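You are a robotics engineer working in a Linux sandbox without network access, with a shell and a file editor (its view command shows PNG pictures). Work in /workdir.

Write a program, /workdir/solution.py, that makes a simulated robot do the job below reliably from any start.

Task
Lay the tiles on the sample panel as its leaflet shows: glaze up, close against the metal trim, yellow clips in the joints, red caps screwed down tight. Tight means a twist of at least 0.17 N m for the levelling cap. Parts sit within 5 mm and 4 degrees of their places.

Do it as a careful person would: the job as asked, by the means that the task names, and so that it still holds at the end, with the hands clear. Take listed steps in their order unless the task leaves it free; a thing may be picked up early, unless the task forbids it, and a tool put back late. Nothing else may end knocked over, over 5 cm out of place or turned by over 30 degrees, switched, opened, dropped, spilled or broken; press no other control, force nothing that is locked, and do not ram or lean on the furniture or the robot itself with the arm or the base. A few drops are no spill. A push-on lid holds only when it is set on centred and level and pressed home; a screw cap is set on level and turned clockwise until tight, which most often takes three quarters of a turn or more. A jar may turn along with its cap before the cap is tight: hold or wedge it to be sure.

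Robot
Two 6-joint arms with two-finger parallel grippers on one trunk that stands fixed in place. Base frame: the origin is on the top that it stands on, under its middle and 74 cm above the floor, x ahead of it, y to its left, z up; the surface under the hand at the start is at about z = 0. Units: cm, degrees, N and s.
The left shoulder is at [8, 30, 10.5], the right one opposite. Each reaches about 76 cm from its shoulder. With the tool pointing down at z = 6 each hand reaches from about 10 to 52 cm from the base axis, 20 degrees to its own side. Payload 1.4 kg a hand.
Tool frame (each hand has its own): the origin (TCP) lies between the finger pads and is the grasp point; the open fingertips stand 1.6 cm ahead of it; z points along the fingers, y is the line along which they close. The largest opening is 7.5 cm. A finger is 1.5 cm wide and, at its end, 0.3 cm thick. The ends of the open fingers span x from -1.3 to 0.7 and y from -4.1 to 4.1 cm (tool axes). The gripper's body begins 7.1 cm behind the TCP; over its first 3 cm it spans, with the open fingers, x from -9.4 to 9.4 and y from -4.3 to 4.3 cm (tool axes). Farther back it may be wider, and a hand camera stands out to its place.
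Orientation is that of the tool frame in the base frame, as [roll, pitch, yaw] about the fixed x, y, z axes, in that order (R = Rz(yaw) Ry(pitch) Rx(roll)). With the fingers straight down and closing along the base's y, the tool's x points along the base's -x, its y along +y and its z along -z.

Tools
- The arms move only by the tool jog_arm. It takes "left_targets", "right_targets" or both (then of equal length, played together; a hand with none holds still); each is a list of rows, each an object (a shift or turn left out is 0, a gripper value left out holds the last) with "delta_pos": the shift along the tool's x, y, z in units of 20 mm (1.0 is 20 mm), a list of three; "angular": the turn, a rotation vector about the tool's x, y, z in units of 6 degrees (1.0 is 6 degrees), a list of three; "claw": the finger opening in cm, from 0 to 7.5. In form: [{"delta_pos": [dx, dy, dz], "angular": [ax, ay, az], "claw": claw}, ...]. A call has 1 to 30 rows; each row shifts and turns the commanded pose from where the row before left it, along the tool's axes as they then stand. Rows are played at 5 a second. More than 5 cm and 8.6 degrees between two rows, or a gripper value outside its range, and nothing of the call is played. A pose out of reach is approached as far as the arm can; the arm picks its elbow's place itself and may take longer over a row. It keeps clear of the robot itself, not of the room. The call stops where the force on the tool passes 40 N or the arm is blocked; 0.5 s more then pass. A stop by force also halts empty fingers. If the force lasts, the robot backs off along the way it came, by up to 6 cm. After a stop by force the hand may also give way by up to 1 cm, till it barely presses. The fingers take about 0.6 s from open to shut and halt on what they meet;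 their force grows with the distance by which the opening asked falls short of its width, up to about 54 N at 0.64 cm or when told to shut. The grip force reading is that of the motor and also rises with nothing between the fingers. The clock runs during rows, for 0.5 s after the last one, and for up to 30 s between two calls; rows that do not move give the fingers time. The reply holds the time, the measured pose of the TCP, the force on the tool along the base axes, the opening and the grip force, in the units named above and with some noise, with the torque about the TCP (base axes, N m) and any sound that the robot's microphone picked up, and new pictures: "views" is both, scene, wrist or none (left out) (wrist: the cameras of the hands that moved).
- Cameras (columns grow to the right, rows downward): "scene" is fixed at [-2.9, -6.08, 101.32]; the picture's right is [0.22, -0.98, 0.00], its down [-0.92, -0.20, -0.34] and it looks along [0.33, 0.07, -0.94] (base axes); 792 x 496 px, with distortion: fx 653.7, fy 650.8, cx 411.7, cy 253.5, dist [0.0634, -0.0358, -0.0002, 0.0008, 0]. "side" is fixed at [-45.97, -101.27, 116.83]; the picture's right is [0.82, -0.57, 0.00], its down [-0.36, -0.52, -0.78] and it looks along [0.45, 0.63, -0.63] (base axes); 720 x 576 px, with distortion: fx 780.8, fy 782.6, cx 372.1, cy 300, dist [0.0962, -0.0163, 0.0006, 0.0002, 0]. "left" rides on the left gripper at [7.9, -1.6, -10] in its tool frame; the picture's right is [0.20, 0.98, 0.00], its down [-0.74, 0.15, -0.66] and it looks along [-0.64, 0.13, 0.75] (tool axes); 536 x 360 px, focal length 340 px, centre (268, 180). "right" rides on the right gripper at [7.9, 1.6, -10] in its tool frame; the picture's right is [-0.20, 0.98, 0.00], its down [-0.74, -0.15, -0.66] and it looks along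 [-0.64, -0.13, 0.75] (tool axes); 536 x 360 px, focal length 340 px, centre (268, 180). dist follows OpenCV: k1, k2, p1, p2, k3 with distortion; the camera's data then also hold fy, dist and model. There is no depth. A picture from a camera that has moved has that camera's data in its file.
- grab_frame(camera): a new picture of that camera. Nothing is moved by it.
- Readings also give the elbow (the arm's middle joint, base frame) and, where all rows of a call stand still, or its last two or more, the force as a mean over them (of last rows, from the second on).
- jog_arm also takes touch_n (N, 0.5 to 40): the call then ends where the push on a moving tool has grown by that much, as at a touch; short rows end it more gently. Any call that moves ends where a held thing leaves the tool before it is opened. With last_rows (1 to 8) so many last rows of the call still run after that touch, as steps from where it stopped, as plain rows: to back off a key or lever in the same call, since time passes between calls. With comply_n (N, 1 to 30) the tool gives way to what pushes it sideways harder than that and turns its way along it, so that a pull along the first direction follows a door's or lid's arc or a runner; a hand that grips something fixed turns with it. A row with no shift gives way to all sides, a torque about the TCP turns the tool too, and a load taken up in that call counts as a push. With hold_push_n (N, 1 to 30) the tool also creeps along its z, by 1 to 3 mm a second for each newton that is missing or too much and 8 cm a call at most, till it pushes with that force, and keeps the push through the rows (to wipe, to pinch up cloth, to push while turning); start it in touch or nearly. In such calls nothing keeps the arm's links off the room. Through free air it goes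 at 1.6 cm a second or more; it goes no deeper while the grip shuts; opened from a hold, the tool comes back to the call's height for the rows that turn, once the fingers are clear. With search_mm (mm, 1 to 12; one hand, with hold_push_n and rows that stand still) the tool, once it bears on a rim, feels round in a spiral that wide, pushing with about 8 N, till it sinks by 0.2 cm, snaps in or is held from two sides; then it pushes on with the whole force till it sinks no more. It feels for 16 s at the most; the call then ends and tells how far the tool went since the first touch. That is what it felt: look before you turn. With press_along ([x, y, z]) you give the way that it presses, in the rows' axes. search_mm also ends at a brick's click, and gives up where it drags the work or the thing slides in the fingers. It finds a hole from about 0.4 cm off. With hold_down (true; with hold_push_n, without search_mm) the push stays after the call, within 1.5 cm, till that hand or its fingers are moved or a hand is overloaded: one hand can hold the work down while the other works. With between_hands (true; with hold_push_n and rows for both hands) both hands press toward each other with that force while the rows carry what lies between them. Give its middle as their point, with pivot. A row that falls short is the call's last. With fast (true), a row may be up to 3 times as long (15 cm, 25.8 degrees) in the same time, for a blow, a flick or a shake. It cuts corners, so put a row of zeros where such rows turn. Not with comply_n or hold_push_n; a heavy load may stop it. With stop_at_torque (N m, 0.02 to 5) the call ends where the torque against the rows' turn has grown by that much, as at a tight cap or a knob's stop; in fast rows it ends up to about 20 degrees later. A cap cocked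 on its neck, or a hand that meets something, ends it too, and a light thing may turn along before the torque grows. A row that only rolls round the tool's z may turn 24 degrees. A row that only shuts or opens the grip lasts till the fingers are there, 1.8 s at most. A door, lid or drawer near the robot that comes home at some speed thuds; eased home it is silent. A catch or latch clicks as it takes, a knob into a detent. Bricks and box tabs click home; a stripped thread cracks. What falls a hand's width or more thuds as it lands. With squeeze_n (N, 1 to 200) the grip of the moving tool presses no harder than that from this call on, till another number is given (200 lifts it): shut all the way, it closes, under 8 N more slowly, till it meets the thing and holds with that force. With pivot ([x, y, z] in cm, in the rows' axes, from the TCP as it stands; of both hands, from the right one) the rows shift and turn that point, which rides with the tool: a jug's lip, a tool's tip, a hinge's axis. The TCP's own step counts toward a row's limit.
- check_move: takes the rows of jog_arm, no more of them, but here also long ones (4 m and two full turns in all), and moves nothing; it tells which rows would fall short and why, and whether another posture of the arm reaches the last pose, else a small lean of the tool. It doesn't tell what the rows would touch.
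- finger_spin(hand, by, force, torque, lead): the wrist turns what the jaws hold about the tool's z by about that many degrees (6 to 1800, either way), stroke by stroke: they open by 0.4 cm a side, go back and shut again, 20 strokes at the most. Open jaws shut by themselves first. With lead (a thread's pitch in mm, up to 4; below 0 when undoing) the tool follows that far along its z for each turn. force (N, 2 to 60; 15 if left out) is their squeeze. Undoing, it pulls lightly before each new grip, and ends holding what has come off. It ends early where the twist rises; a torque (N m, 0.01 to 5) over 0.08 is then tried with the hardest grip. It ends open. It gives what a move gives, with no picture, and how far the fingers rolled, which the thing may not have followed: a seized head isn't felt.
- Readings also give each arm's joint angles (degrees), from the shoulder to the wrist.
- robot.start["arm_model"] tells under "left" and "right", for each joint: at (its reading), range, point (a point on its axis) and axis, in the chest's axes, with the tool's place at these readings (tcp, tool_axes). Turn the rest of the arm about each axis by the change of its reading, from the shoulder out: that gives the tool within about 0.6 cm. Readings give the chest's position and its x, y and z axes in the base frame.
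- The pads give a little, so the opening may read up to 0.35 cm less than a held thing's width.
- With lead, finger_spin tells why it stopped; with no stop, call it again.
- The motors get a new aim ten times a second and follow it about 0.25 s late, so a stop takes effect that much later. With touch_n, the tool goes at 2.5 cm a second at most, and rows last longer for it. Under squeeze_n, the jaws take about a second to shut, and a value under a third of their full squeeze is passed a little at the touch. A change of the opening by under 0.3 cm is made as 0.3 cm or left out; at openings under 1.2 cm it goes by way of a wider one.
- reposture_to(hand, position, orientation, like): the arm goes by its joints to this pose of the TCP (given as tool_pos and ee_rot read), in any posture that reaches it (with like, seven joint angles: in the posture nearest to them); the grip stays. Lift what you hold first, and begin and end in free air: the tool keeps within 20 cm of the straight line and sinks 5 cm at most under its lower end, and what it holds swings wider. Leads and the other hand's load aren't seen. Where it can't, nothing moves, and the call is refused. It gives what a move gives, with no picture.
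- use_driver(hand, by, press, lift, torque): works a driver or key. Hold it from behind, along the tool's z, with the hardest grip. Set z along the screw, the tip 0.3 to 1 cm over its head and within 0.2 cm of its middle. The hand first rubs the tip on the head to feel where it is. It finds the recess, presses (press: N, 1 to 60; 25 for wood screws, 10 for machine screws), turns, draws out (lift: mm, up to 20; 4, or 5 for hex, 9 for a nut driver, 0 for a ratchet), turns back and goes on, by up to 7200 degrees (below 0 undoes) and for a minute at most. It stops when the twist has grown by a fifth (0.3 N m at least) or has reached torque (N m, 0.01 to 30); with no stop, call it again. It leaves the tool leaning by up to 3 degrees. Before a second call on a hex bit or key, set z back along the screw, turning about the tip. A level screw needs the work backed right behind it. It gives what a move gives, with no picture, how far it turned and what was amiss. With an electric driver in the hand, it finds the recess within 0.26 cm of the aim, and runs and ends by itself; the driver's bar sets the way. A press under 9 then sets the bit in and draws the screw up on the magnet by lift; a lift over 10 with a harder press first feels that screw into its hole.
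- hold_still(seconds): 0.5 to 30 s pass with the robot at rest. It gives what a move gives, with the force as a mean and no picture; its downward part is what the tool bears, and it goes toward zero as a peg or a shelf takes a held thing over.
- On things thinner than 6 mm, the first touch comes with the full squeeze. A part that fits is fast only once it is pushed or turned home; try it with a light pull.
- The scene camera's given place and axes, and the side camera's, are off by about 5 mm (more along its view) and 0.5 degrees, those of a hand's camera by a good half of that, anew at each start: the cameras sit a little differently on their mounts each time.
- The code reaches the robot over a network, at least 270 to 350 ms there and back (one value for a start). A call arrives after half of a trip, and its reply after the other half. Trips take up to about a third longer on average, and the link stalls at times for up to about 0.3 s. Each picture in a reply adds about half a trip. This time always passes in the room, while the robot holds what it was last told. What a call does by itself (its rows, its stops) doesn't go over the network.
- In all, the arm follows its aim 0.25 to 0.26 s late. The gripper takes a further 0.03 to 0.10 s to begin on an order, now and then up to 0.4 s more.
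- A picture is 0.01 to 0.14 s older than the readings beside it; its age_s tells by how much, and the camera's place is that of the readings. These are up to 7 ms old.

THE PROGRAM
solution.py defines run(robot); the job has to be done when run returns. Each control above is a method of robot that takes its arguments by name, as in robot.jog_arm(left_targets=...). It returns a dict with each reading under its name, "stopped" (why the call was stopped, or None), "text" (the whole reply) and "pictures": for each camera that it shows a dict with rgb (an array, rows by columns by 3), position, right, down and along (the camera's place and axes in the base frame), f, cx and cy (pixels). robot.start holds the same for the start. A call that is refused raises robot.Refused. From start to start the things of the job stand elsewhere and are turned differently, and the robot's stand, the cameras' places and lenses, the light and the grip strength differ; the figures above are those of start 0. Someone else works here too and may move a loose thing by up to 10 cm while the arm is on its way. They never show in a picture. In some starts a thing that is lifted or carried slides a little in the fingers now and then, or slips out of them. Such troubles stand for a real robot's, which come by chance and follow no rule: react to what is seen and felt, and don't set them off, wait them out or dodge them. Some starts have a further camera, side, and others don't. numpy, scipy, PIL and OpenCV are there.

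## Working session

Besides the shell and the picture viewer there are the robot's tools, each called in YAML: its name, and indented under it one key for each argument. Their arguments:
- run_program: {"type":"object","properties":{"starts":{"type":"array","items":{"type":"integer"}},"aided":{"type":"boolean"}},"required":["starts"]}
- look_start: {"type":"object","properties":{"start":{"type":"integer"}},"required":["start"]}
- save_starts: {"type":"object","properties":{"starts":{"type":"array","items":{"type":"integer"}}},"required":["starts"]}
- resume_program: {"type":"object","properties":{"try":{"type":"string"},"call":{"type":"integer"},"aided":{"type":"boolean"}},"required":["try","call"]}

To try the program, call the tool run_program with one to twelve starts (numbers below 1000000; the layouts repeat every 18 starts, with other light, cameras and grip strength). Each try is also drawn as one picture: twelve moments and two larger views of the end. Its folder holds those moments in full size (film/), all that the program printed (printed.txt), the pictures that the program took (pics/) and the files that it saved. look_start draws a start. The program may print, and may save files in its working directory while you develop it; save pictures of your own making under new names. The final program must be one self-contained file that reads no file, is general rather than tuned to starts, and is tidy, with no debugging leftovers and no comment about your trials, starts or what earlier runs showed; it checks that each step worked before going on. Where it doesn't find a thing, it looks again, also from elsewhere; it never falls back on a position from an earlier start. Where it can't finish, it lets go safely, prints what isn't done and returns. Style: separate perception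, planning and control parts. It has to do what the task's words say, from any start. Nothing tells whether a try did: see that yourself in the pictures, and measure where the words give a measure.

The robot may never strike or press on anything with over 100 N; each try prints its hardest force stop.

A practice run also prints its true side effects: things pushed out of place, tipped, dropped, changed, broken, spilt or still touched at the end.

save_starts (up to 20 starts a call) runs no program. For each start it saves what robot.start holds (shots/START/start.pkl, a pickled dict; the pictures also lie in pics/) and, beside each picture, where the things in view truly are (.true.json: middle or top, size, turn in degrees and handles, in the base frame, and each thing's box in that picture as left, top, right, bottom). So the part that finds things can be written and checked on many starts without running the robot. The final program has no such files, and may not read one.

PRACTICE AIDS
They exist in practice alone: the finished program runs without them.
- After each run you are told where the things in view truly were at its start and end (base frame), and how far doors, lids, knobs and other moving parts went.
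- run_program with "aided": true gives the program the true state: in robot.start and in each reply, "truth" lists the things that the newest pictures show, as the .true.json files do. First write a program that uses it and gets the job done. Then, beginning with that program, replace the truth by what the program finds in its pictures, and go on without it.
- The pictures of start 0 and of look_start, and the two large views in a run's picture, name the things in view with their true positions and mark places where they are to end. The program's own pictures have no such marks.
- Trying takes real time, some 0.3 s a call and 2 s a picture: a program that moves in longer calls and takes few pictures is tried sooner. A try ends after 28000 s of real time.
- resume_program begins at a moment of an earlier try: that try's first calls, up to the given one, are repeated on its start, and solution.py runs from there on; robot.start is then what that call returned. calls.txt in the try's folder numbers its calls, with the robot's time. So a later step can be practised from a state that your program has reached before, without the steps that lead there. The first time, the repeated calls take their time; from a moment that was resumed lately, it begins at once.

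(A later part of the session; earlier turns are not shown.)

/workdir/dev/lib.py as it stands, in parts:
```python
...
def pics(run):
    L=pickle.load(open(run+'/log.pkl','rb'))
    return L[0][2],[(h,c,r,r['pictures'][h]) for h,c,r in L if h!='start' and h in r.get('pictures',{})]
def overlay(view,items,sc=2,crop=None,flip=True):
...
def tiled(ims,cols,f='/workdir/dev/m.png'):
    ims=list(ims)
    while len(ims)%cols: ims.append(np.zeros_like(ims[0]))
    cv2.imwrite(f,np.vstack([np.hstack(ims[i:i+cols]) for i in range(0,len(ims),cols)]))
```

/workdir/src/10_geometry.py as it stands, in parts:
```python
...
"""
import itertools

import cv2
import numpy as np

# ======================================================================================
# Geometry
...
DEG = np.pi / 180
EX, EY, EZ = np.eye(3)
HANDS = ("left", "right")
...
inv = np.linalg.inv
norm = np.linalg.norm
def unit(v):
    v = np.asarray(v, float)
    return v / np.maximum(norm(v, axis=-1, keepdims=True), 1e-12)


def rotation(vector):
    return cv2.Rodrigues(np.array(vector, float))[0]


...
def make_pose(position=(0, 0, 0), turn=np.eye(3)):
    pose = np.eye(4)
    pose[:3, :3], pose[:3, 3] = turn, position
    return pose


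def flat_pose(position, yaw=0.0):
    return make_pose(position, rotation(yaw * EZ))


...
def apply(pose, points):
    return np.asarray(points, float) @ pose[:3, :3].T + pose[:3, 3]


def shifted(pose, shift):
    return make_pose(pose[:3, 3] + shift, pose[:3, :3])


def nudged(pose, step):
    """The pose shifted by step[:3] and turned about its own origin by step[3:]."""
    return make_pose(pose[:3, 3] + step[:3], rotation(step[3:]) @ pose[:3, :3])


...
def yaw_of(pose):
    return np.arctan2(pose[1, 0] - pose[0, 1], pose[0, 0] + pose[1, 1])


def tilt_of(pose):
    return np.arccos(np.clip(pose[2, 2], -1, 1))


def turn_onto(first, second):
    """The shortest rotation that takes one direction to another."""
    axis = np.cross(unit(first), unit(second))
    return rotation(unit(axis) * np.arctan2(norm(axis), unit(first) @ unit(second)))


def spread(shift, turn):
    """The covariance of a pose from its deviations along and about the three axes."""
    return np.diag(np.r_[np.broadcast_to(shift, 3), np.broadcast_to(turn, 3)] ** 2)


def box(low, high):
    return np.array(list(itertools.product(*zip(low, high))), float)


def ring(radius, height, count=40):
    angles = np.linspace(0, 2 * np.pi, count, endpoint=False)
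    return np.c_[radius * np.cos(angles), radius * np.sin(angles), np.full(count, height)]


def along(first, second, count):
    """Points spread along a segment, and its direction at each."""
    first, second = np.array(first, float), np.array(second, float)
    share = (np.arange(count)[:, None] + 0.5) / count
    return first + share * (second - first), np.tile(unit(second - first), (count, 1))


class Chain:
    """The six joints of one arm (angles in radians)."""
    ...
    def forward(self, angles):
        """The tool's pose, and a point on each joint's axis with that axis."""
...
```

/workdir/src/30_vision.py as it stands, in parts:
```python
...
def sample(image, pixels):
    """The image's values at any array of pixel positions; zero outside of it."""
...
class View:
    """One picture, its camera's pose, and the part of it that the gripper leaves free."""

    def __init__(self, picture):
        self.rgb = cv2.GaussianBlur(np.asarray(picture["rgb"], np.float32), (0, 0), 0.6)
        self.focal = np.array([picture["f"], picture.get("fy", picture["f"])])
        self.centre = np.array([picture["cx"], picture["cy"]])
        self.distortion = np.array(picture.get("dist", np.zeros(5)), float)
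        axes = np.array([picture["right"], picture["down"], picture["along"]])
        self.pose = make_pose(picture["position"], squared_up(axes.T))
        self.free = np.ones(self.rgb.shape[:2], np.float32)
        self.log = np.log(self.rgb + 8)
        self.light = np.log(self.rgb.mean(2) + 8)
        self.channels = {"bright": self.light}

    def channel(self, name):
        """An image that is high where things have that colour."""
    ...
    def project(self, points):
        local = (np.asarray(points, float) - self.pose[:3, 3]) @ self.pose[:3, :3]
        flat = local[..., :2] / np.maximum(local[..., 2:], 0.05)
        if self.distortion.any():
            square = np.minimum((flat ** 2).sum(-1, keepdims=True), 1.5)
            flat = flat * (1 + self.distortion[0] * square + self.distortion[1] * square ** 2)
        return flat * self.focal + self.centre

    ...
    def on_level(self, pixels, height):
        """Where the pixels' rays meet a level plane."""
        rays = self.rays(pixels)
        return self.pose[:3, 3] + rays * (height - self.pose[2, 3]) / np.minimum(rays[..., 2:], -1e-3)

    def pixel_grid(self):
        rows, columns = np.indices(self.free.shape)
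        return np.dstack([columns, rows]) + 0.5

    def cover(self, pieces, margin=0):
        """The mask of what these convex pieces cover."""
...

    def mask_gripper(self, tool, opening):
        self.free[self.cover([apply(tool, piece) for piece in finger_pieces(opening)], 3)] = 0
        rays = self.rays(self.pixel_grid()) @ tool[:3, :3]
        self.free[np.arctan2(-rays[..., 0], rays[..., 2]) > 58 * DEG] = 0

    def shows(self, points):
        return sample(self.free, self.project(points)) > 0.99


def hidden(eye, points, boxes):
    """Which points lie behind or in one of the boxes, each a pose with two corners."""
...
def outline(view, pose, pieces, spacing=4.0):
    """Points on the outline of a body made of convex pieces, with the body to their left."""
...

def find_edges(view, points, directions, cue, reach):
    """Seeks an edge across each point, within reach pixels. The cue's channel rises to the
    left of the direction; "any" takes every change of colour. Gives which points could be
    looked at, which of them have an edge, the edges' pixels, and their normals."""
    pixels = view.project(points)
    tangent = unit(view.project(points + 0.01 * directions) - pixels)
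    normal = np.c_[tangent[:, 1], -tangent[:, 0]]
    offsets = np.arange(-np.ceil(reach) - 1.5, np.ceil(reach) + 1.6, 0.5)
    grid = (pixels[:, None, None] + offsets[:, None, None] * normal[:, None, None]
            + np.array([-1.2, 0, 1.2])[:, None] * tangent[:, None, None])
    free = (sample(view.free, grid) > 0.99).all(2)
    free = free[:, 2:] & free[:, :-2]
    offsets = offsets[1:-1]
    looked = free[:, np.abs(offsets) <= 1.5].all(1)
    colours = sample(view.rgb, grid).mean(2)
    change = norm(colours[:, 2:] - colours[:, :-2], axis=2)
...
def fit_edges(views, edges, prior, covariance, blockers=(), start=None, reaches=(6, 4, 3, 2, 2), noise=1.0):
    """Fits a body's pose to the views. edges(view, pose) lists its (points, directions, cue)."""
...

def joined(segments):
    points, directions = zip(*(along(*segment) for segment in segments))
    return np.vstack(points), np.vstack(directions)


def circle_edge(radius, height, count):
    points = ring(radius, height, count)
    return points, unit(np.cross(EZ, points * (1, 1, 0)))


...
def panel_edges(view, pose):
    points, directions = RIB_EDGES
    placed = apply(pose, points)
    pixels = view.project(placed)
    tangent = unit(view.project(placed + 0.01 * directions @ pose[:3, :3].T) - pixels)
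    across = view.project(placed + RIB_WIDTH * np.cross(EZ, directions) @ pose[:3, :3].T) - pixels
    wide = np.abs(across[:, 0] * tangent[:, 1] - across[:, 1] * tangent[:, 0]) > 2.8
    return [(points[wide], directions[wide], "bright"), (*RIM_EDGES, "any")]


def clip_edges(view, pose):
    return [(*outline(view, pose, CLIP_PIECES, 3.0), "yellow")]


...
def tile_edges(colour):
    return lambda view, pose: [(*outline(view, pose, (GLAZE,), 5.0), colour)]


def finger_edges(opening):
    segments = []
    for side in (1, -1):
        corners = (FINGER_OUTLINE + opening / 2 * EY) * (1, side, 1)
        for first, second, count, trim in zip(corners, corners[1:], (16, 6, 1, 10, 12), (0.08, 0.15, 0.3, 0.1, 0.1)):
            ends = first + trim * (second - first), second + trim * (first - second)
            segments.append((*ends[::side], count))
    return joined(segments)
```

```bash
cd /workdir && cat > src/20_kit.py <<'E'
# ======================================================================================
# The kit, the leaflet and the gripper
# ======================================================================================

# The panel's frame: origin under the inner corner of the trim, at the height of the bench,
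# x towards the far trim and y towards the left trim.
BOARD_TOP, RACK_TOP, SLAB_TOP, RIB_TOP, TRIM_TOP = 0.9, 1.75, 3.19, 3.47, 4.4
PANEL_LOW, PANEL_HIGH = np.array([-18.6, -31.75, BOARD_TOP]), np.array([1.3, 1.25, SLAB_TOP])
PANEL_MIDDLE = np.r_[(PANEL_LOW + PANEL_HIGH)[:2] / 2, RIB_TOP]
BOARD = np.array([-27.7, -57.25, 0]), np.array([2.3, 26.75, BOARD_TOP])
RACKS = [(np.array([-20.5, y - 5.6, 0]), np.array([1.8, y + 5.6, RACK_TOP])) for y in (12.25, -42.75)]
TRIMS = (((0, -31.42, SLAB_TOP), (1, 1, TRIM_TOP)), ((-18.07, 0, SLAB_TOP), (1, 1, TRIM_TOP)))
RIB_ENDS, RIB_WIDTH, RIB_PITCH = (-18.07, -0.08), 0.36, 0.75
RIBS = np.concatenate([np.linspace(*group) for group in (
    (-0.28, -3.09, 5), (-6.08, -9.10, 5), (-12.08, -18.40, 8), (-21.39, -24.40, 5), (-27.40, -31.04, 6))])
LANES = (-4.6, -10.6, -19.9, -25.9)

# Each part's frame has its origin in the middle of its underside, with z up.
TILE = np.array([5.0, 15.0, 0.85])
GLAZE_START, GLAZE_ROUNDING = 0.43, 0.02
TILE_TOP = RIB_TOP + TILE[2]
FOOT = np.array([3.6, 2.4, 0.15])
STEM = np.array([0.2, 1.0, 4.0])
CAP_HEIGHT, SKIRT_RADIUS, SKIRT_RIM, NECK_RADIUS, NECK_START, BORE_RADIUS = 3.0, 1.88, 0.3, 1.25, 1.5, 0.62
JOINT, TRIM_GAP = 0.3, 0.1


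def standing(size):
    return np.array([-size[0] / 2, -size[1] / 2, 0]), np.array([size[0] / 2, size[1] / 2, size[2]])


class Kind:
    """A sort of part: its colour, its convex pieces, and the boxes that hide what is behind it."""

    def __init__(self, name, shape, colour, pieces, boxes):
        self.name, self.shape, self.colour, self.pieces, self.boxes = name, shape, colour, pieces, boxes
        self.corners = np.vstack(pieces)
        self.middle = np.array([0, 0, 0.4 * self.corners[:, 2].max()])


GREEN, WHITE = (Kind(f"{colour} tile", "tile", colour, [box(*standing(TILE))], [standing(TILE)])
                for colour in ("green", "white"))
CLIP = Kind("clip", "clip", "yellow", [box(*standing(FOOT)), box(*standing(STEM))], [standing(FOOT), standing(STEM)])
CAP = Kind("cap", "cap", "red",
           [np.vstack([ring(SKIRT_RADIUS, 0), ring(SKIRT_RADIUS, SKIRT_RIM), ring(NECK_RADIUS, NECK_START)]),
            np.vstack([ring(NECK_RADIUS, NECK_START), ring(NECK_RADIUS, CAP_HEIGHT)])],
           [standing((3.6, 3.6, 1.0)), standing((2.5, 2.5, CAP_HEIGHT))])
KINDS = (GREEN, WHITE, CLIP, CAP)


class Slot:
    """The place of one part on the panel."""

    def __init__(self, kind, row, column, position):
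        self.kind, self.row, self.column, self.pose = kind, row, column, make_pose(position)
        self.part = None

    def __str__(self):
        return f"{self.kind.name} of row {self.row + 1}, {HANDS[self.column]}"


def leaflet():
    """The slots in the leaflet's order: chequered rows from the far trim on, each followed
    by the two clips of its joint, and last a cap for each clip."""
    slots, caps = [], []
    for row in range(3):
        x = -TRIM_GAP - TILE[0] / 2 - row * (TILE[0] + JOINT)
        for column in range(2):
            y = -TRIM_GAP - TILE[1] / 2 - column * (TILE[1] + JOINT)
            slots.append(Slot((GREEN, WHITE)[(row + column) % 2], row, column, (x, y, RIB_TOP)))
        for column in range(2 if row < 2 else 0):
            joint = x - (TILE[0] + JOINT) / 2, LANES[2 * column + row]
            slots.append(Slot(CLIP, row, column, (*joint, SLAB_TOP)))
            caps.append(Slot(CAP, row, column, (*joint, TILE_TOP)))
    return slots + caps


# A finger in the tool's frame, y counted outward from its pad: the corners of its outline
# as the hand's camera sees it, and its sections as (z, least x, thickness there, greatest thickness).
FINGERTIP, BLADE, WIDEST = 1.5, 0.66, 7.5
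FINGER_OUTLINE = np.array([(-3.74, 0.15, -2.13), (-0.62, -0.01, 1.40), (0.65, 0.02, 1.50),
                           (0.65, 0.29, 1.50), (0.66, 0.77, -1.21), (0.64, 2.07, -4.26)])
FINGER_SECTIONS = ((FINGERTIP, -0.62, 0.3, 0.3), (-1.2, -2.95, 0.5, 0.8), (-2.2, -3.85, 0.6, 1.2),
                   (-5.0, -7.4, 1.8, 2.45), (-7.1, -9.4, 2.6, 2.6))
PALM = (-9.4, -4.3, -10.1), (0.7, 4.3, -7.1)
CAMERA_BODY = (7.0, -3.4, -12.8), (10.6, 3.4, -9.0)


def finger_pieces(opening):
    """The convex pieces of both fingers."""
    sections = [np.array([(BLADE, 0, z), (BLADE, thick, z), (back, thin, z), (back, 0, z)]) + opening / 2 * EY
                for z, back, thin, thick in FINGER_SECTIONS]
    return [np.vstack(pair) * (1, side, 1) for side in (1, -1) for pair in zip(sections, sections[1:])]


E
python - <<'E'
s=open('/workdir/src/30_vision.py').read()
a=s.index("def clip_edges(");b=s.index("def finger_edges(")
s=s[:a]+'''def tile_edges(view, pose, colour, blockers):
    """The rim of the glaze: on a side that the camera faces, where it meets the brown body."""
    eye, edges = view.pose[:3, 3], []
    corners = np.array([(1, -1, 0), (1, 1, 0), (-1, 1, 0), (-1, -1, 0)]) * TILE / 2
    for first, second, count in zip(corners, np.roll(corners, -1, 0), (44, 16, 44, 16)):
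        points, directions = along(first + 0.03 * (second - first), second + 0.03 * (first - second), count)
        outward = np.cross(directions[0], EZ)
        top, seam = points + TILE[2] * EZ - GLAZE_ROUNDING * outward, points + GLAZE_START * EZ
        facing = (apply(inv(pose), eye) - first) @ outward > 0
        open_side = ~hidden(eye, apply(pose, seam - 0.15 * EZ), blockers) & facing
        edges.append((top[~open_side], directions[~open_side], colour))
        edges.append((seam[open_side], directions[open_side], "green"))
    return edges


def part_edges(kind, blockers=()):
    def edges(view, pose):
        if kind.shape == "tile":
            return tile_edges(view, pose, kind.colour, blockers)
        found = [(*outline(view, pose, kind.pieces, 3.0), kind.colour)]
        if kind is CAP and unit(view.pose[:3, 3] - apply(pose, CAP_HEIGHT * EZ)) @ pose[:3, 2] > 0.35:
            points, directions = circle_edge(BORE_RADIUS, CAP_HEIGHT, 20)
            found.append((points, -directions, "bright"))
        return found
    return edges


def finger_edges(view, _):
    segments = []
    for side in (1, -1):
        corners = (FINGER_OUTLINE + view.opening / 2 * EY) * (1, side, 1)
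        for first, second, count, trim in zip(corners, corners[1:], (16, 6, 1, 10, 12), (0.08, 0.15, 0.3, 0.1, 0.1)):
            ends = first + trim * (second - first), second + trim * (first - second)
            segments.append((*ends[::side], count))
    return [(*joined(segments), "bright")]


'''
s=s.replace('''    def __init__(self, picture):
''','''    def __init__(self, picture, opening=None):
        self.opening = opening
''')
s=s.replace('''    def mask_gripper(self, tool, opening):
        self.free[self.cover([apply(tool, piece) for piece in finger_pieces(opening)], 3)] = 0
''','''    def mask_gripper(self, tool):
        self.free[self.cover([apply(tool, piece) for piece in finger_pieces(self.opening)], 3)] = 0
''')
s=s.replace('''def find_edges(view''','''def edge_axes(view, points, directions):
    """The pixels of points on edges, with the edges' tangents and their normals to the left."""
    pixels = view.project(points)
    tangent = unit(view.project(points + 0.01 * directions) - pixels)
    return pixels, tangent, tangent[:, ::-1] * (1, -1)


def find_edges(view''')
s=s.replace('''    pixels = view.project(points)
    tangent = unit(view.project(points + 0.01 * directions) - pixels)
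    normal = np.c_[tangent[:, 1], -tangent[:, 0]]
    offsets =''','''    pixels, tangent, normal = edge_axes(view, points, directions)
    offsets =''')
s=s.replace('''def joined(segments)''','''def step_grid(*ranges):
    """All steps whose six components come from these (largest, spacing) pairs; None keeps one at 0."""
    values = [np.arange(-round(r[0] / r[1]), round(r[0] / r[1]) + 1) * r[1] if r else [0.0] for r in ranges]
    return np.stack(np.meshgrid(*values), -1).reshape(-1, 6)


def search_edges(view, edges, pose, steps, blockers=(), span=2.5):
    """The pose, one of these steps away, with the most contrast across the body's edges."""
    score = -1e-3 * norm(steps, axis=1)
    for points, directions, cue in edges(view, pose):
        placed = apply(pose, points)
        keep = ~hidden(view.pose[:3, 3], placed, blockers)
        if cue == "any" or not keep.any():
            continue
        normal = edge_axes(view, placed[keep], directions[keep] @ pose[:3, :3].T)[2]
        pixels = view.project(placed[keep] + steps[:, None, :3] + np.cross(steps[:, None, 3:], placed[keep] - pose[:3, 3]))
        inner, outer = pixels + span * normal, pixels - span * normal
        contrast = np.clip(sample(view.channel(cue), inner) - sample(view.channel(cue), outer), -0.1, 0.3)
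        score += (contrast * (sample(view.free, inner) * sample(view.free, outer) > 0.99)).sum(1)
    return nudged(pose, steps[score.argmax()])


def joined(segments)''')
s=s.replace('''    pixels = view.project(placed)
    tangent = unit(view.project(placed + 0.01 * directions @ pose[:3, :3].T) - pixels)
    across = view.project(placed + RIB_WIDTH * np.cross(EZ, directions) @ pose[:3, :3].T) - pixels
    wide = np.abs(across[:, 0] * tangent[:, 1] - across[:, 1] * tangent[:, 0]) > 2.8
''','''    pixels, _, normal = edge_axes(view, placed, directions @ pose[:3, :3].T)
    across = view.project(placed + RIB_WIDTH * np.cross(EZ, directions) @ pose[:3, :3].T) - pixels
    wide = np.abs((across * normal).sum(1)) > 2.8
''')
s=s.replace('''    def shows(self, points):''','''    def around(self, point, radius):
        """The piece of this view that holds a ball; None if the ball is out of the picture."""
        pixels = self.project(point + box((-radius,) * 3, (radius,) * 3))
        left, top = np.clip(pixels.min(0), 0, None).astype(int)
        right, bottom = np.minimum(pixels.max(0), self.free.shape[::-1]).astype(int)
        if min(right - left, bottom - top) < 8:
            return None
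        piece = copy.copy(self)
        piece.rgb, piece.log, piece.free = (image[top:bottom, left:right] for image in (self.rgb, self.log, self.free))
        piece.channels = {name: image[top:bottom, left:right] for name, image in self.channels.items()}
        piece.centre = self.centre - (left, top)
        return piece

    def shows(self, points):''')
s=s.replace('''        self.light = np.log(self.rgb.mean(2) + 8)
        self.channels = {"bright": self.light}''','''        self.channels = {"bright": np.log(self.rgb.mean(2) + 8)}''')
open('/workdir/src/30_vision.py','w').write(s)
s=open('/workdir/src/10_geometry.py').read()
s=s.replace("import itertools\n","import copy\nimport itertools\n").replace("import numpy as np\n","import numpy as np\nfrom scipy.ndimage import gaussian_filter1d\n")
open('/workdir/src/10_geometry.py','w').write(s)
E
cat > src/35_finders.py <<'E'
# ======================================================================================
# Perception: finding things without a close guess
# ======================================================================================

def camera_mount(views):
    """Where a hand's camera sits in the tool's frame, from its views of the fingers.
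    The views' pose is the camera's nominal place."""
    start = search_edges(views[-1], finger_edges, np.eye(4), step_grid(*[(0.8, 0.08)] * 3, None, None, None), span=2)
    fit = fit_edges(views, finger_edges, np.eye(4), spread(0.25, 0.25 * DEG), start=start,
                    reaches=(5, 4, 3, 2, 2), noise=0.6)
    return inv(fit.pose) @ views[-1].pose if fit.share > 0.6 else None


def search_panel(view, pose, covered):
    """The panel's pose in a hand's view when the guess is centimetres and degrees off. The
    ribs' vanishing point gives their direction, their pattern the place across them, and
    their ends the place along them."""
    camera, light = inv(pose) @ view.pose, view.channel("bright")
    rays = view.rays(view.pixel_grid()) @ view.pose[:3, :3]

    def on_ribs():
        ways = rays @ camera[:3, :3].T
        spots = camera[:3, 3] + ways * (RIB_TOP - camera[2, 3]) / np.minimum(ways[..., 2:], -1e-3)
        return ((spots[..., :2] > (-17.2, -33)) & (spots[..., :2] < (-1, 2))).all(2) & (view.free > 0) & ~covered

    smooth = cv2.GaussianBlur(light, (0, 0), 1)
    across, down = cv2.Sobel(smooth, cv2.CV_32F, 1, 0) / 8, cv2.Sobel(smooth, cv2.CV_32F, 0, 1) / 8
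    xx, xy, yy = (cv2.GaussianBlur(image, (0, 0), 2.5) for image in (across * across, across * down, down * down))
    lined = on_ribs() & (np.hypot(xx - yy, 2 * xy) > np.maximum(1e-4, 0.8 * (xx + yy)))
    if lined.sum() < 1500:
        return None
    slant = 0.5 * np.arctan2(2 * xy, xx - yy)[lined]
    planes = unit(np.cross(rays[lined], np.c_[-np.sin(slant), np.cos(slant), 0 * slant]))
    direction = camera[0, :3]
    for width in (0.1, 0.07, 0.04, 0.02, 0.02, 0.01, 0.01):
        weights = 1 / (1 + (planes @ direction / width) ** 2) ** 2
        least = np.linalg.eigh((planes * weights[:, None]).T @ planes)[1][:, 0]
        direction = least * np.sign(least @ direction)
    pivot = apply(camera, 12.7 * EZ)
    camera = turn_about(pivot, turn_onto(camera[:3, :3] @ direction, EX)) @ camera

    def bearing_bin(y, depth):
        return np.clip((np.arctan2(y, depth) + 1.6) * 1000, 0, 3199).astype(int)

    ribbed = on_ribs()
    ways = rays[ribbed] @ camera[:3, :3].T
    bins = bearing_bin(ways[:, 1], -ways[:, 2])
    counts = gaussian_filter1d(np.bincount(bins, minlength=3200).astype(float), 1.5)
    profile = gaussian_filter1d(np.bincount(bins, light[ribbed], 3200), 1.5) / np.maximum(counts, 1e-6)
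    lines = np.r_[RIBS, np.add.outer(LANES, (-0.7, 0, 0.7)).ravel()] + np.array([0, -0.5, 0.5])[:, None] * RIB_PITCH
    shifts = step_grid(None, (3.2, 0.08), (1.6, 0.12), None, None, None)[:, :3]
    choices = []
    for roll in np.arange(-7, 7.1, 0.5) * DEG:
        turned = turn_about(pivot, rotation(roll * EX)) @ camera
        eyes = (turned[:3, 3] + shifts)[:, None, None]
        bins = np.clip(bearing_bin(lines - eyes[..., 1], eyes[..., 2] - RIB_TOP) - round(roll * 1000), 0, 3199)
        seen, rises = (counts[bins] > 3).all(1), profile[bins[:, :1]] - profile[bins[:, 1:]]
        score = ((np.clip(rises.min(1), -0.1, 0.1) * seen)[:, :len(RIBS)].sum(1)
                 - (np.clip(np.abs(rises).sum(1), 0, 0.1) * seen)[:, len(RIBS):].sum(1))
        choices.append((score.max(), shifted(turned, shifts[score.argmax()])))
    pose = view.pose @ inv(max(choices, key=lambda choice: choice[0])[1])

    def ridges(x):
        points = np.stack(np.broadcast_arrays(x[:, None, None], lines[:, :len(RIBS)], RIB_TOP), -1)
        pixels = view.project(apply(pose, points))
        values = sample(light, pixels)
        shown = (sample(view.free * ~covered, pixels) > 0.99).all(1)
        return np.where(shown, np.clip((values[:, :1] - values[:, 1:]).min(1), 0, 0.1), np.nan)

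    slides = np.arange(-3.5, 3.5, 0.05)
    score = sum(np.nansum(ridges(slides + end + inward) - ridges(slides + end - inward), 1)
                for end, inward in zip(RIB_ENDS, (0.25, -0.25)))
    return pose @ make_pose(slides[gaussian_filter1d(score, 2).argmax()] * EX)


def resting_turns(kind):
    """The ways in which a clip or a cap may stand, lean or lie."""
    headings = np.arange(0, 360, 15) * DEG
    leans = [rotation(22 * DEG * np.array([np.cos(a), np.sin(a), 0])) for a in headings[::3]]
    if kind is CAP:
        return ([np.eye(3), rotation(np.pi * EX)] + leans
                + [rotation(a * EZ) @ rotation(tilt * DEG * EX) for a in headings for tilt in (60, 102)])
    return ([rotation(a * EZ) @ lean for a in headings[:12] for lean in [np.eye(3)] + leans]
            + [rotation(a * EZ) @ rotation(lying * DEG) for a in headings for lying in (100 * EX, 113 * EY)])


def resting_pose(kind, turn, middle, level):
    """The pose with that turn whose middle is over a point and whose lowest point is at a level."""
    return make_pose(np.r_[(middle - turn @ kind.middle)[:2], level - (kind.corners @ turn[2]).min()], turn)


def colour_mask(view, kind):
    mask = (view.channel(kind.colour) * view.free > 0.5).astype(np.uint8)
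    return cv2.morphologyEx(mask, cv2.MORPH_CLOSE, np.ones((3, 3), np.uint8)) > 0


def silhouette(view, kind, pose, margin=0):
    return view.cover([apply(pose, piece) for piece in kind.pieces], margin) & (view.free > 0)


def overlap(first, second):
    return (first & second).sum() / max((first | second).sum(), 1)


def centre_of(mask):
    moments = cv2.moments(mask.astype(np.uint8), True)
    return np.array([moments["m10"], moments["m01"]]) / max(moments["m00"], 1) + 0.5


def blobs(view, mask, height):
    """The mask's patches as (a pixel of it, its place at that height, the area that it covers there)."""
    count, labels, stats, centres = cv2.connectedComponentsWithStats(mask.astype(np.uint8))
    for label in np.flatnonzero(stats[:, cv2.CC_STAT_AREA] >= 30):
        if label:
            place = view.on_level(centres[label] + 0.5, height)
            depth = (place - view.pose[:3, 3]) @ view.pose[:3, 2]
            slant = depth / norm(place - view.pose[:3, 3])
            area = stats[label, cv2.CC_STAT_AREA] * (depth / view.focal[0]) ** 2 * slant
            yield labels == label, place, area


def fit_blob(view, kind, patch, level, blockers):
    """The pose in which a clip or a cap best explains a patch of its colour, and how well."""
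    height = level + kind.middle[2]
    middle = view.on_level(centre_of(patch), height)
    piece = view.around(middle, 4.2)
    if piece is None:
        return None, 0.0
    left, top = np.round(view.centre - piece.centre).astype(int)
    patch = patch[top:, left:][:piece.free.shape[0], :piece.free.shape[1]]
    guesses = []
    for turn in resting_turns(kind):
        pose = resting_pose(kind, turn, middle, level)
        for _ in range(2):
            shape = silhouette(piece, kind, pose)
            if shape.any():
                pose = shifted(pose, middle - piece.on_level(centre_of(shape), height))
        guesses.append((overlap(silhouette(piece, kind, pose), patch), pose))
    guesses.sort(key=lambda guess: -guess[0])
    fits = [fit_edges([piece], part_edges(kind), pose, spread((1, 1, 0.6), 15 * DEG), blockers, reaches=(9, 7, 5, 3, 2, 2))
            for _, pose in guesses[:6]]
    scores = [overlap(silhouette(piece, kind, fit.pose), patch) + 0.3 * fit.share for fit in fits]
    return fits[int(np.argmax(scores))], max(scores) / 1.3


class TopView:
    """A level plane of the bench as the scene camera sees it, drawn from straight above."""

    STEP, SIZE, MIDDLE = 0.25, 560, np.array([30.0, 5.0])

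    def __init__(self, view, height):
        cells = np.moveaxis(np.indices((self.SIZE, self.SIZE)), 0, -1)
        self.places = self.MIDDLE + (cells - (self.SIZE - 1) / 2) * self.STEP
        self.pixels = view.project(np.dstack([self.places, np.full(cells.shape[:2], height)]))
        self.height = height

    def mean(self, image, size, offset=(0, 0)):
        """At each cell, the mean over a rectangle that lies at an offset from it."""
        rows, columns = np.maximum(1, np.round(np.array(size) / self.STEP)).astype(int) | 1
        return np.roll(cv2.blur(image, (columns, rows)), -np.round(np.array(offset) / self.STEP).astype(int), (0, 1))

    def best(self, images, score, yaws):
        """For each cell the best score over the yaws, and that yaw. score takes the images,
        turned so that a thing with the yaw lies along their axes."""
        flat = [sample(image, self.pixels) for image in images]
        middle, size = ((self.SIZE - 1) / 2,) * 2, (self.SIZE,) * 2
        scores = []
        for yaw in yaws:
            turn = cv2.getRotationMatrix2D(middle, -yaw / DEG, 1)
            turned = score(*(cv2.warpAffine(image, turn, size) for image in flat))
            scores.append(cv2.warpAffine(turned, turn, size, flags=cv2.INTER_LINEAR | cv2.WARP_INVERSE_MAP))
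        return np.max(scores, 0), np.asarray(yaws)[np.argmax(scores, 0)]

    def sides(self, image, free, size, limits):
        """For a rectangle at each cell, how much the image rises inward across each of its four sides."""
        rises = []
        for axis in (0, 1):
            rise = np.clip(np.roll(image, 2, axis) - np.roll(image, -2, axis), -limits[1], limits[1])
            rise *= np.roll(free, 2, axis) * np.roll(free, -2, axis) > 0.99
            length = np.roll((0, 0.9 * size[1 - axis]), axis)
            for sign in (1, -1):
                offset = np.roll((sign * size[axis] / 2, 0), axis)
                rises.append(self.mean(np.clip(sign * rise, *limits), length, offset))
        return np.array(rises)

    def pose_at(self, score, yaws, level):
        cell = np.unravel_index(score.argmax(), score.shape)
        return flat_pose(np.r_[self.places[cell], level], yaws[cell]), score[cell]


def find_panel(view):
    """The panel's pose in the scene picture: a grey, ribbed rectangle on the wooden board."""
    top, size = TopView(view, SLAB_TOP), (PANEL_HIGH - PANEL_LOW)[:2]

    def score(grey, light, free):
        slopes = [np.minimum(np.abs(np.roll(light, 1, axis) - light), 0.08) * (free > 0.99) for axis in (0, 1)]
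        return top.sides(grey, free, size, (-0.1, 0.3)).mean(0) + 6 * top.mean(slopes[1] - slopes[0], size - 2)

    images = view.log[..., 2] - view.log[..., 0], view.channel("bright"), view.free
    middle, quality = top.pose_at(*top.best(images, score, np.arange(-40, 40.1, 1.25) * DEG), 0.0)
    return middle @ make_pose(-PANEL_MIDDLE * (1, 1, 0)), quality


def find_tiles(view, kind, allowed):
    """Poses of this colour's tiles in the scene picture, best first. allowed tells where to look."""
    top = TopView(view, RACK_TOP + TILE[2])
    tint = view.channel("green")

    def score(colour, green, free):
        rises = top.sides(colour, free, TILE, (-0.1, 0.35))
        inside = top.mean(green, 0.7 * TILE[:2])
        return (rises.min(0) + rises.mean(0)) / 2 * ((inside > 0.12) == (kind is GREEN))

    scores, yaws = top.best((view.channel(kind.colour), tint, view.free), score, np.arange(-90, 90, 3) * DEG)
    scores *= allowed(top.places)
    while True:
        pose, quality = top.pose_at(scores, yaws, RACK_TOP)
        if quality < 0.07:
            return
        yield pose, quality
        scores *= (np.abs((top.places - pose[:2, 3]) @ pose[:2, :2]) > (4, 11)).any(2)


E
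python - <<'E'
s=open('/workdir/src/10_geometry.py').read()
s=s.replace('''def spread(''','''def turn_about(point, turn):
    return make_pose(point - turn @ point, turn)


def spread(''')
open('/workdir/src/10_geometry.py','w').write(s)
E
cd dev && cat > t_scene.py <<'E'
from lib import *
import time
def truth(s):
    th={}
    for f in glob.glob(f'../shots/{s}/pics/*.true.json'):
        for t in json.load(open(f))['things']: th[(t['name'],tuple(t['centre']))]=t
    return list(th.values())
if __name__=='__main__':
  for s in range(18):
    d=pickle.load(open(f'../shots/{s}/start.pkl','rb'));v=View(d['pictures']['scene']);th=truth(s);t0=time.time()
    p,q=find_panel(v);pc=np.array([t['centre'] for t in th if 'panel' in t['name']][0]);off=(apply(p,PANEL_MIDDLE)-pc)[:2]
    o='%d panel %s %.1f q%.2f'%(s,off,yaw_of(p)/DEG,q)
    for k in(GREEN,WHITE):
        C=np.array([t['centre'][:2] for t in th if k.colour in t['name']]).reshape(-1,2)
        o+=' | '
        for tp,q in itertools.islice(find_tiles(v,k,lambda P:(P[...,0]<52)&(P[...,0]>8)),5):
            e=norm(C-(tp[:2,3]-off),axis=1).min() if len(C) else 99
            o+=' %.2f:%s'%(q,'%.1f'%e if e<2 else 'X(%.0f,%.0f)'%tuple(tp[:2,3]))
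    print(o,'%.1fs'%(time.time()-t0))
E
python t_scene.py
```

```text
0 panel [0.38 0.62] 0.0 q0.41 |  0.18:0.6 0.13:0.3 0.11:X(34,34) 0.10:X(30,31) 0.08:X(34,39) |  0.35:0.5 0.35:0.5 0.35:0.6 0.18:X(16,-36) 0.16:X(35,31) 2.1s
1 panel [ 0.12 -0.38] 0.0 q0.34 |  |  0.35:0.3 0.35:0.0 0.35:0.2 0.19:X(35,29) 0.18:X(11,-38) 1.7s
2 panel [-0.12 -0.88] 0.0 q0.38 |  0.34:0.6 0.30:0.7 |  0.35:0.3 0.35:0.3 0.35:0.5 0.15:X(12,35) 0.15:X(35,29) 1.9s
3 panel [-0.12  0.38] 0.0 q0.41 |  0.30:0.3 0.27:0.4 |  0.35:0.3 0.35:0.5 0.35:0.4 0.19:X(13,37) 0.15:X(35,34) 1.9s
4 panel [0.12 0.38] 0.0 q0.38 |  0.32:0.4 0.30:0.2 |  0.35:0.5 0.35:0.5 0.35:0.0 0.16:X(13,38) 0.13:X(19,-26) 2.0s
5 panel [-1.38  0.62] 0.0 q0.43 |  0.13:X(32,39) 0.12:X(36,36) 0.09:X(32,34) 0.07:X(28,31) |  0.35:0.5 0.35:0.5 0.35:0.5 0.16:X(34,30) 0.16:X(49,33) 2.0s
6 panel [-0.38 -0.12] 0.0 q0.41 |  0.33:0.5 0.13:0.6 0.11:0.5 0.10:X(34,29) |  0.35:0.1 0.35:0.0 0.28:0.4 0.23:X(12,-36) 0.22:X(42,-30) 2.2s
7 panel [-0.38  0.62] 0.0 q0.38 |  0.16:X(33,35) |  0.35:0.1 0.35:0.3 0.35:0.0 0.19:X(13,-39) 0.19:X(27,31) 2.3s
8 panel [0.12 0.38] 0.0 q0.37 |  0.32:0.3 0.27:0.6 0.24:0.5 |  0.35:0.1 0.35:0.3 0.32:0.5 0.17:X(35,20) 0.16:X(14,-31) 2.2s
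9 panel [ 0.62 -0.12] 0.0 q0.39 |  0.27:0.3 0.15:0.5 0.12:X(30,32) 0.12:X(34,39) 0.10:X(34,34) |  0.35:0.6 0.35:0.7 0.35:0.7 0.20:X(17,-36) 0.17:X(36,30) 2.3s
10 panel [-0.12  0.38] 0.0 q0.38 |  0.34:0.1 0.21:0.3 0.11:X(42,29) 0.10:0.2 |  0.35:0.4 0.25:X(14,-33) 0.23:0.6 0.22:0.5 0.16:X(42,-28) 2.6s
11 panel [-0.38 -0.88] 0.0 q0.42 |  0.33:0.3 0.13:X(33,33) 0.11:X(33,38) 0.10:0.6 0.09:X(29,31) |  0.35:0.4 0.35:0.3 0.35:0.5 0.18:X(15,-36) 0.17:X(35,29) 2.3s
12 panel [-0.88 -0.12] 0.0 q0.38 |  0.33:0.5 0.12:0.8 0.07:X(42,33) |  0.35:0.1 0.35:0.3 0.35:0.2 0.27:X(14,-35) 0.17:X(14,36) 2.4s
13 panel [ 0.38 -0.38] 0.0 q0.40 |  0.35:0.1 0.35:0.2 0.35:0.0 |  0.35:0.3 0.35:0.3 0.35:0.2 0.19:X(15,-38) 0.16:X(22,26) 2.3s
14 panel [-1.08  1.12] 0.0 q0.31 |  0.15:0.5 0.11:0.6 0.09:1.0 |  0.35:0.3 0.35:0.3 0.35:0.3 0.25:X(16,31) 0.20:X(15,-38) 2.4s
15 panel [ 0.38 -0.12] 0.0 q0.42 |  0.30:0.1 0.29:0.0 |  0.35:0.8 0.35:0.8 0.35:0.0 0.14:X(16,-26) 0.13:X(44,38) 2.4s
16 panel [-1.12 -0.38] 0.0 q0.40 |  0.31:0.5 0.31:0.3 |  0.35:0.4 0.35:0.5 0.29:0.8 0.17:X(13,37) 0.14:X(34,29) 2.5s
17 panel [ 0.12 -1.38] 0.0 q0.42 |  0.14:X(34,33) 0.12:0.3 0.12:X(38,31) |  0.35:0.3 0.35:0.3 0.35:0.0 0.20:X(14,-40) 0.18:X(35,28) 2.4s
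```

```bash
cd /workdir && sed -i 's/if quality < 0.07:/if quality < 0.17:/' src/35_finders.py && cd dev && cat > t_blob.py <<'E'
from lib import *
import time
from t_scene import truth
from scipy.spatial.transform import Rotation as Rot
S,Ms=pickle.load(open('fing.pkl','rb'))
def rp(r,h):return make_pose(r[h+'_tool_pos'],Rot.from_euler('xyz',r[h+'_ee_rot'],degrees=True).as_matrix())
K={'left':([0.25,-0.17,-0.01,2.03,1.35,-1.76],[0,.21,.14,.88,.68,.51],[.88,-.24,-.04]),'right':([.06,-.27,.04,-2.31,-.03,-.36],[0,-.03,.24,.63,.92,.46],[-.88,.25,0])}
st,P=pics('../runs/005_start0');panel=flat_pose([47.2,24.8,0]);th=truth(0);ims=[]
for n,(h,c,r,p) in enumerate(P):
    ch=Chain(st,h);q=np.array(r[h+'_joint angles'])[ch.used]*DEG;F,Pt,A=ch.forward(q);com=apply(F,[-3,0,-10]);tau=(np.cross(com-Pt,-EZ)*A).sum(1)
    T=shifted(ch.forward(q+DEG*(K[h][0]+np.array(K[h][1])*(tau-[0,35,24,0,0,0])/10))[0],K[h][2])
    v=View(p,r[h+'_grip_width']);v.pose=T@Ms[0,h];v.mask_gripper(T)
    for k in(CLIP,CAP):
        for patch,place,area in blobs(v,colour_mask(v,k),2):
            if place[0]>30 or area<1.5 or norm(place-v.pose[:3,3])>35:continue
            t0=time.time();f,sc=fit_blob(v,k,patch,.9 if place[0]>19.5 else 0,())
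            if f is None:continue
            c=apply(f.pose,(0,0,2 if k is CLIP else 1.5));t=min([t for t in th if k.name in t['name']],key=lambda t:norm(c-t['centre']))
            print(n,k.name,'a%.1f d%.0f sc%.2f sh%.2f'%(area,norm(place-v.pose[:3,3]),sc,f.share),'err',c-t['centre'],'tilt %.0f/%d'%(tilt_of(f.pose)/DEG,t['tilt']),'yaw %.0f'%((yaw_of(f.pose)/DEG-t['yaw'])%180-90) if k is CLIP else '','%.2fs'%(time.time()-t0))
            ims.append(overlay(v,[(part_edges(k),f.pose)],2,(c,130)))
tiled(ims[:30],6)
E
python t_blob.py
```

```text
7 clip a3.9 d18 sc0.97 sh1.00 err [ 0.25  0.25 -0.01] tilt 1/0 yaw -0 0.11s
7 clip a3.4 d19 sc0.96 sh0.98 err [ 0.25  0.47 -0.13] tilt 1/0 yaw 0 0.12s
8 clip a7.9 d19 sc0.95 sh0.93 err [0.28 0.26 0.03] tilt 1/0 yaw -0 0.13s
8 clip a8.0 d18 sc0.96 sh0.97 err [0.28 0.07 0.13] tilt 1/0 yaw -0 0.13s
9 clip a8.1 d18 sc0.91 sh0.82 err [0.09 0.22 0.32] tilt 1/0 yaw 1 0.14s
9 clip a7.6 d17 sc0.89 sh0.78 err [0.34 0.18 0.15] tilt 1/0 yaw -0 0.14s
10 clip a3.3 d18 sc0.65 sh0.30 err [-0.36  1.17  0.26] tilt 22/16 yaw 44 0.11s
10 clip a7.7 d17 sc0.96 sh0.95 err [0.18 0.27 0.13] tilt 1/0 yaw -0 0.13s
10 clip a7.4 d18 sc0.89 sh0.89 err [0.23 0.12 0.32] tilt 3/0 yaw -0 0.13s
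11 clip a4.2 d17 sc0.95 sh0.95 err [0.96 0.58 0.46] tilt 24/0 yaw -4 0.12s
11 clip a5.3 d18 sc0.66 sh0.76 err [ 0.15 -0.02  0.29] tilt 2/0 yaw -1 0.14s
11 clip a2.4 d21 sc0.90 sh0.96 err [0.22 0.67 0.27] tilt 17/16 yaw -88 0.11s
11 cap a1.6 d29 sc0.83 sh0.85 err [0.15 0.09 0.3 ] tilt 63/20  0.08s
12 clip a3.6 d18 sc0.50 sh0.80 err [ 0.19 -0.38 -0.16] tilt 0/0 yaw -0 0.13s
12 clip a3.9 d20 sc0.79 sh0.70 err [-0.17 -0.75 -0.33] tilt 16/16 yaw 2 0.12s
13 clip a7.7 d17 sc0.96 sh0.93 err [0.15 0.18 0.11] tilt 1/0 yaw -0 0.13s
13 clip a7.3 d18 sc0.88 sh0.87 err [0.2  0.04 0.26] tilt 4/0 yaw -0 0.14s
14 clip a7.8 d17 sc0.94 sh0.93 err [0.07 0.31 0.04] tilt 1/0 yaw -0 0.13s
14 clip a4.7 d20 sc0.68 sh0.90 err [0.06 0.43 0.21] tilt 3/0 yaw 0 0.13s
15 clip a7.9 d18 sc0.96 sh0.98 err [0.17 0.13 0.1 ] tilt 1/0 yaw -1 0.14s
15 clip a8.0 d19 sc0.95 sh0.96 err [0.18 0.34 0.06] tilt 0/0 yaw -0 0.14s
15 clip a2.8 d23 sc0.49 sh0.40 err [ 0.31  1.67 -1.15] tilt 46/0 yaw 45 0.12s
21 cap a5.8 d18 sc0.85 sh0.97 err [-0.03  0.12  0.41] tilt 0/0  0.11s
21 cap a4.3 d21 sc0.96 sh0.97 err [0.04 0.05 0.22] tilt 19/20  0.09s
22 cap a11.9 d18 sc0.94 sh0.91 err [-0.02  0.11  0.24] tilt 27/27  0.13s
22 cap a11.8 d17 sc0.94 sh0.96 err [-0.03  0.16  0.18] tilt 0/0  0.14s
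22 cap a4.9 d21 sc0.96 sh0.98 err [-0.04  0.09  0.19] tilt 19/20  0.10s
23 cap a6.7 d15 sc0.79 sh0.55 err [-0.23 -0.07  0.16] tilt 16/27  0.10s
23 cap a10.9 d17 sc0.87 sh0.78 err [0.13 0.   0.  ] tilt 1/0  0.13s
24 cap a5.2 d16 sc0.92 sh0.81 err [ 0.44 -0.14  0.37] tilt 16/27  0.10s
24 cap a11.4 d17 sc0.90 sh0.90 err [0.06 0.16 0.16] tilt 0/0  0.12s
25 cap a11.6 d17 sc0.94 sh0.96 err [0.08 0.08 0.24] tilt 1/0  0.12s
25 cap a7.8 d20 sc0.95 sh0.89 err [0.13 0.15 0.16] tilt 25/27  0.11s
25 cap a8.7 d26 sc0.94 sh0.90 err [0.08 0.03 0.2 ] tilt 19/20  0.10s
26 cap a9.9 d17 sc0.88 sh0.88 err [0.14 0.11 0.5 ] tilt 0/0  0.13s
26 cap a9.0 d19 sc0.95 sh0.91 err [0.18 0.03 0.59] tilt 26/27  0.10s
27 cap a8.1 d17 sc0.93 sh0.82 err [-0.08 -0.1  -0.15] tilt 1/0  0.11s
28 cap a10.9 d16 sc0.93 sh0.85 err [-0.05  0.07  0.07] tilt 0/0  0.12s
30 cap a2.7 d25 sc0.84 sh0.69 err [ 0.62 -1.03  0.9 ] tilt 10/0  0.08s
```

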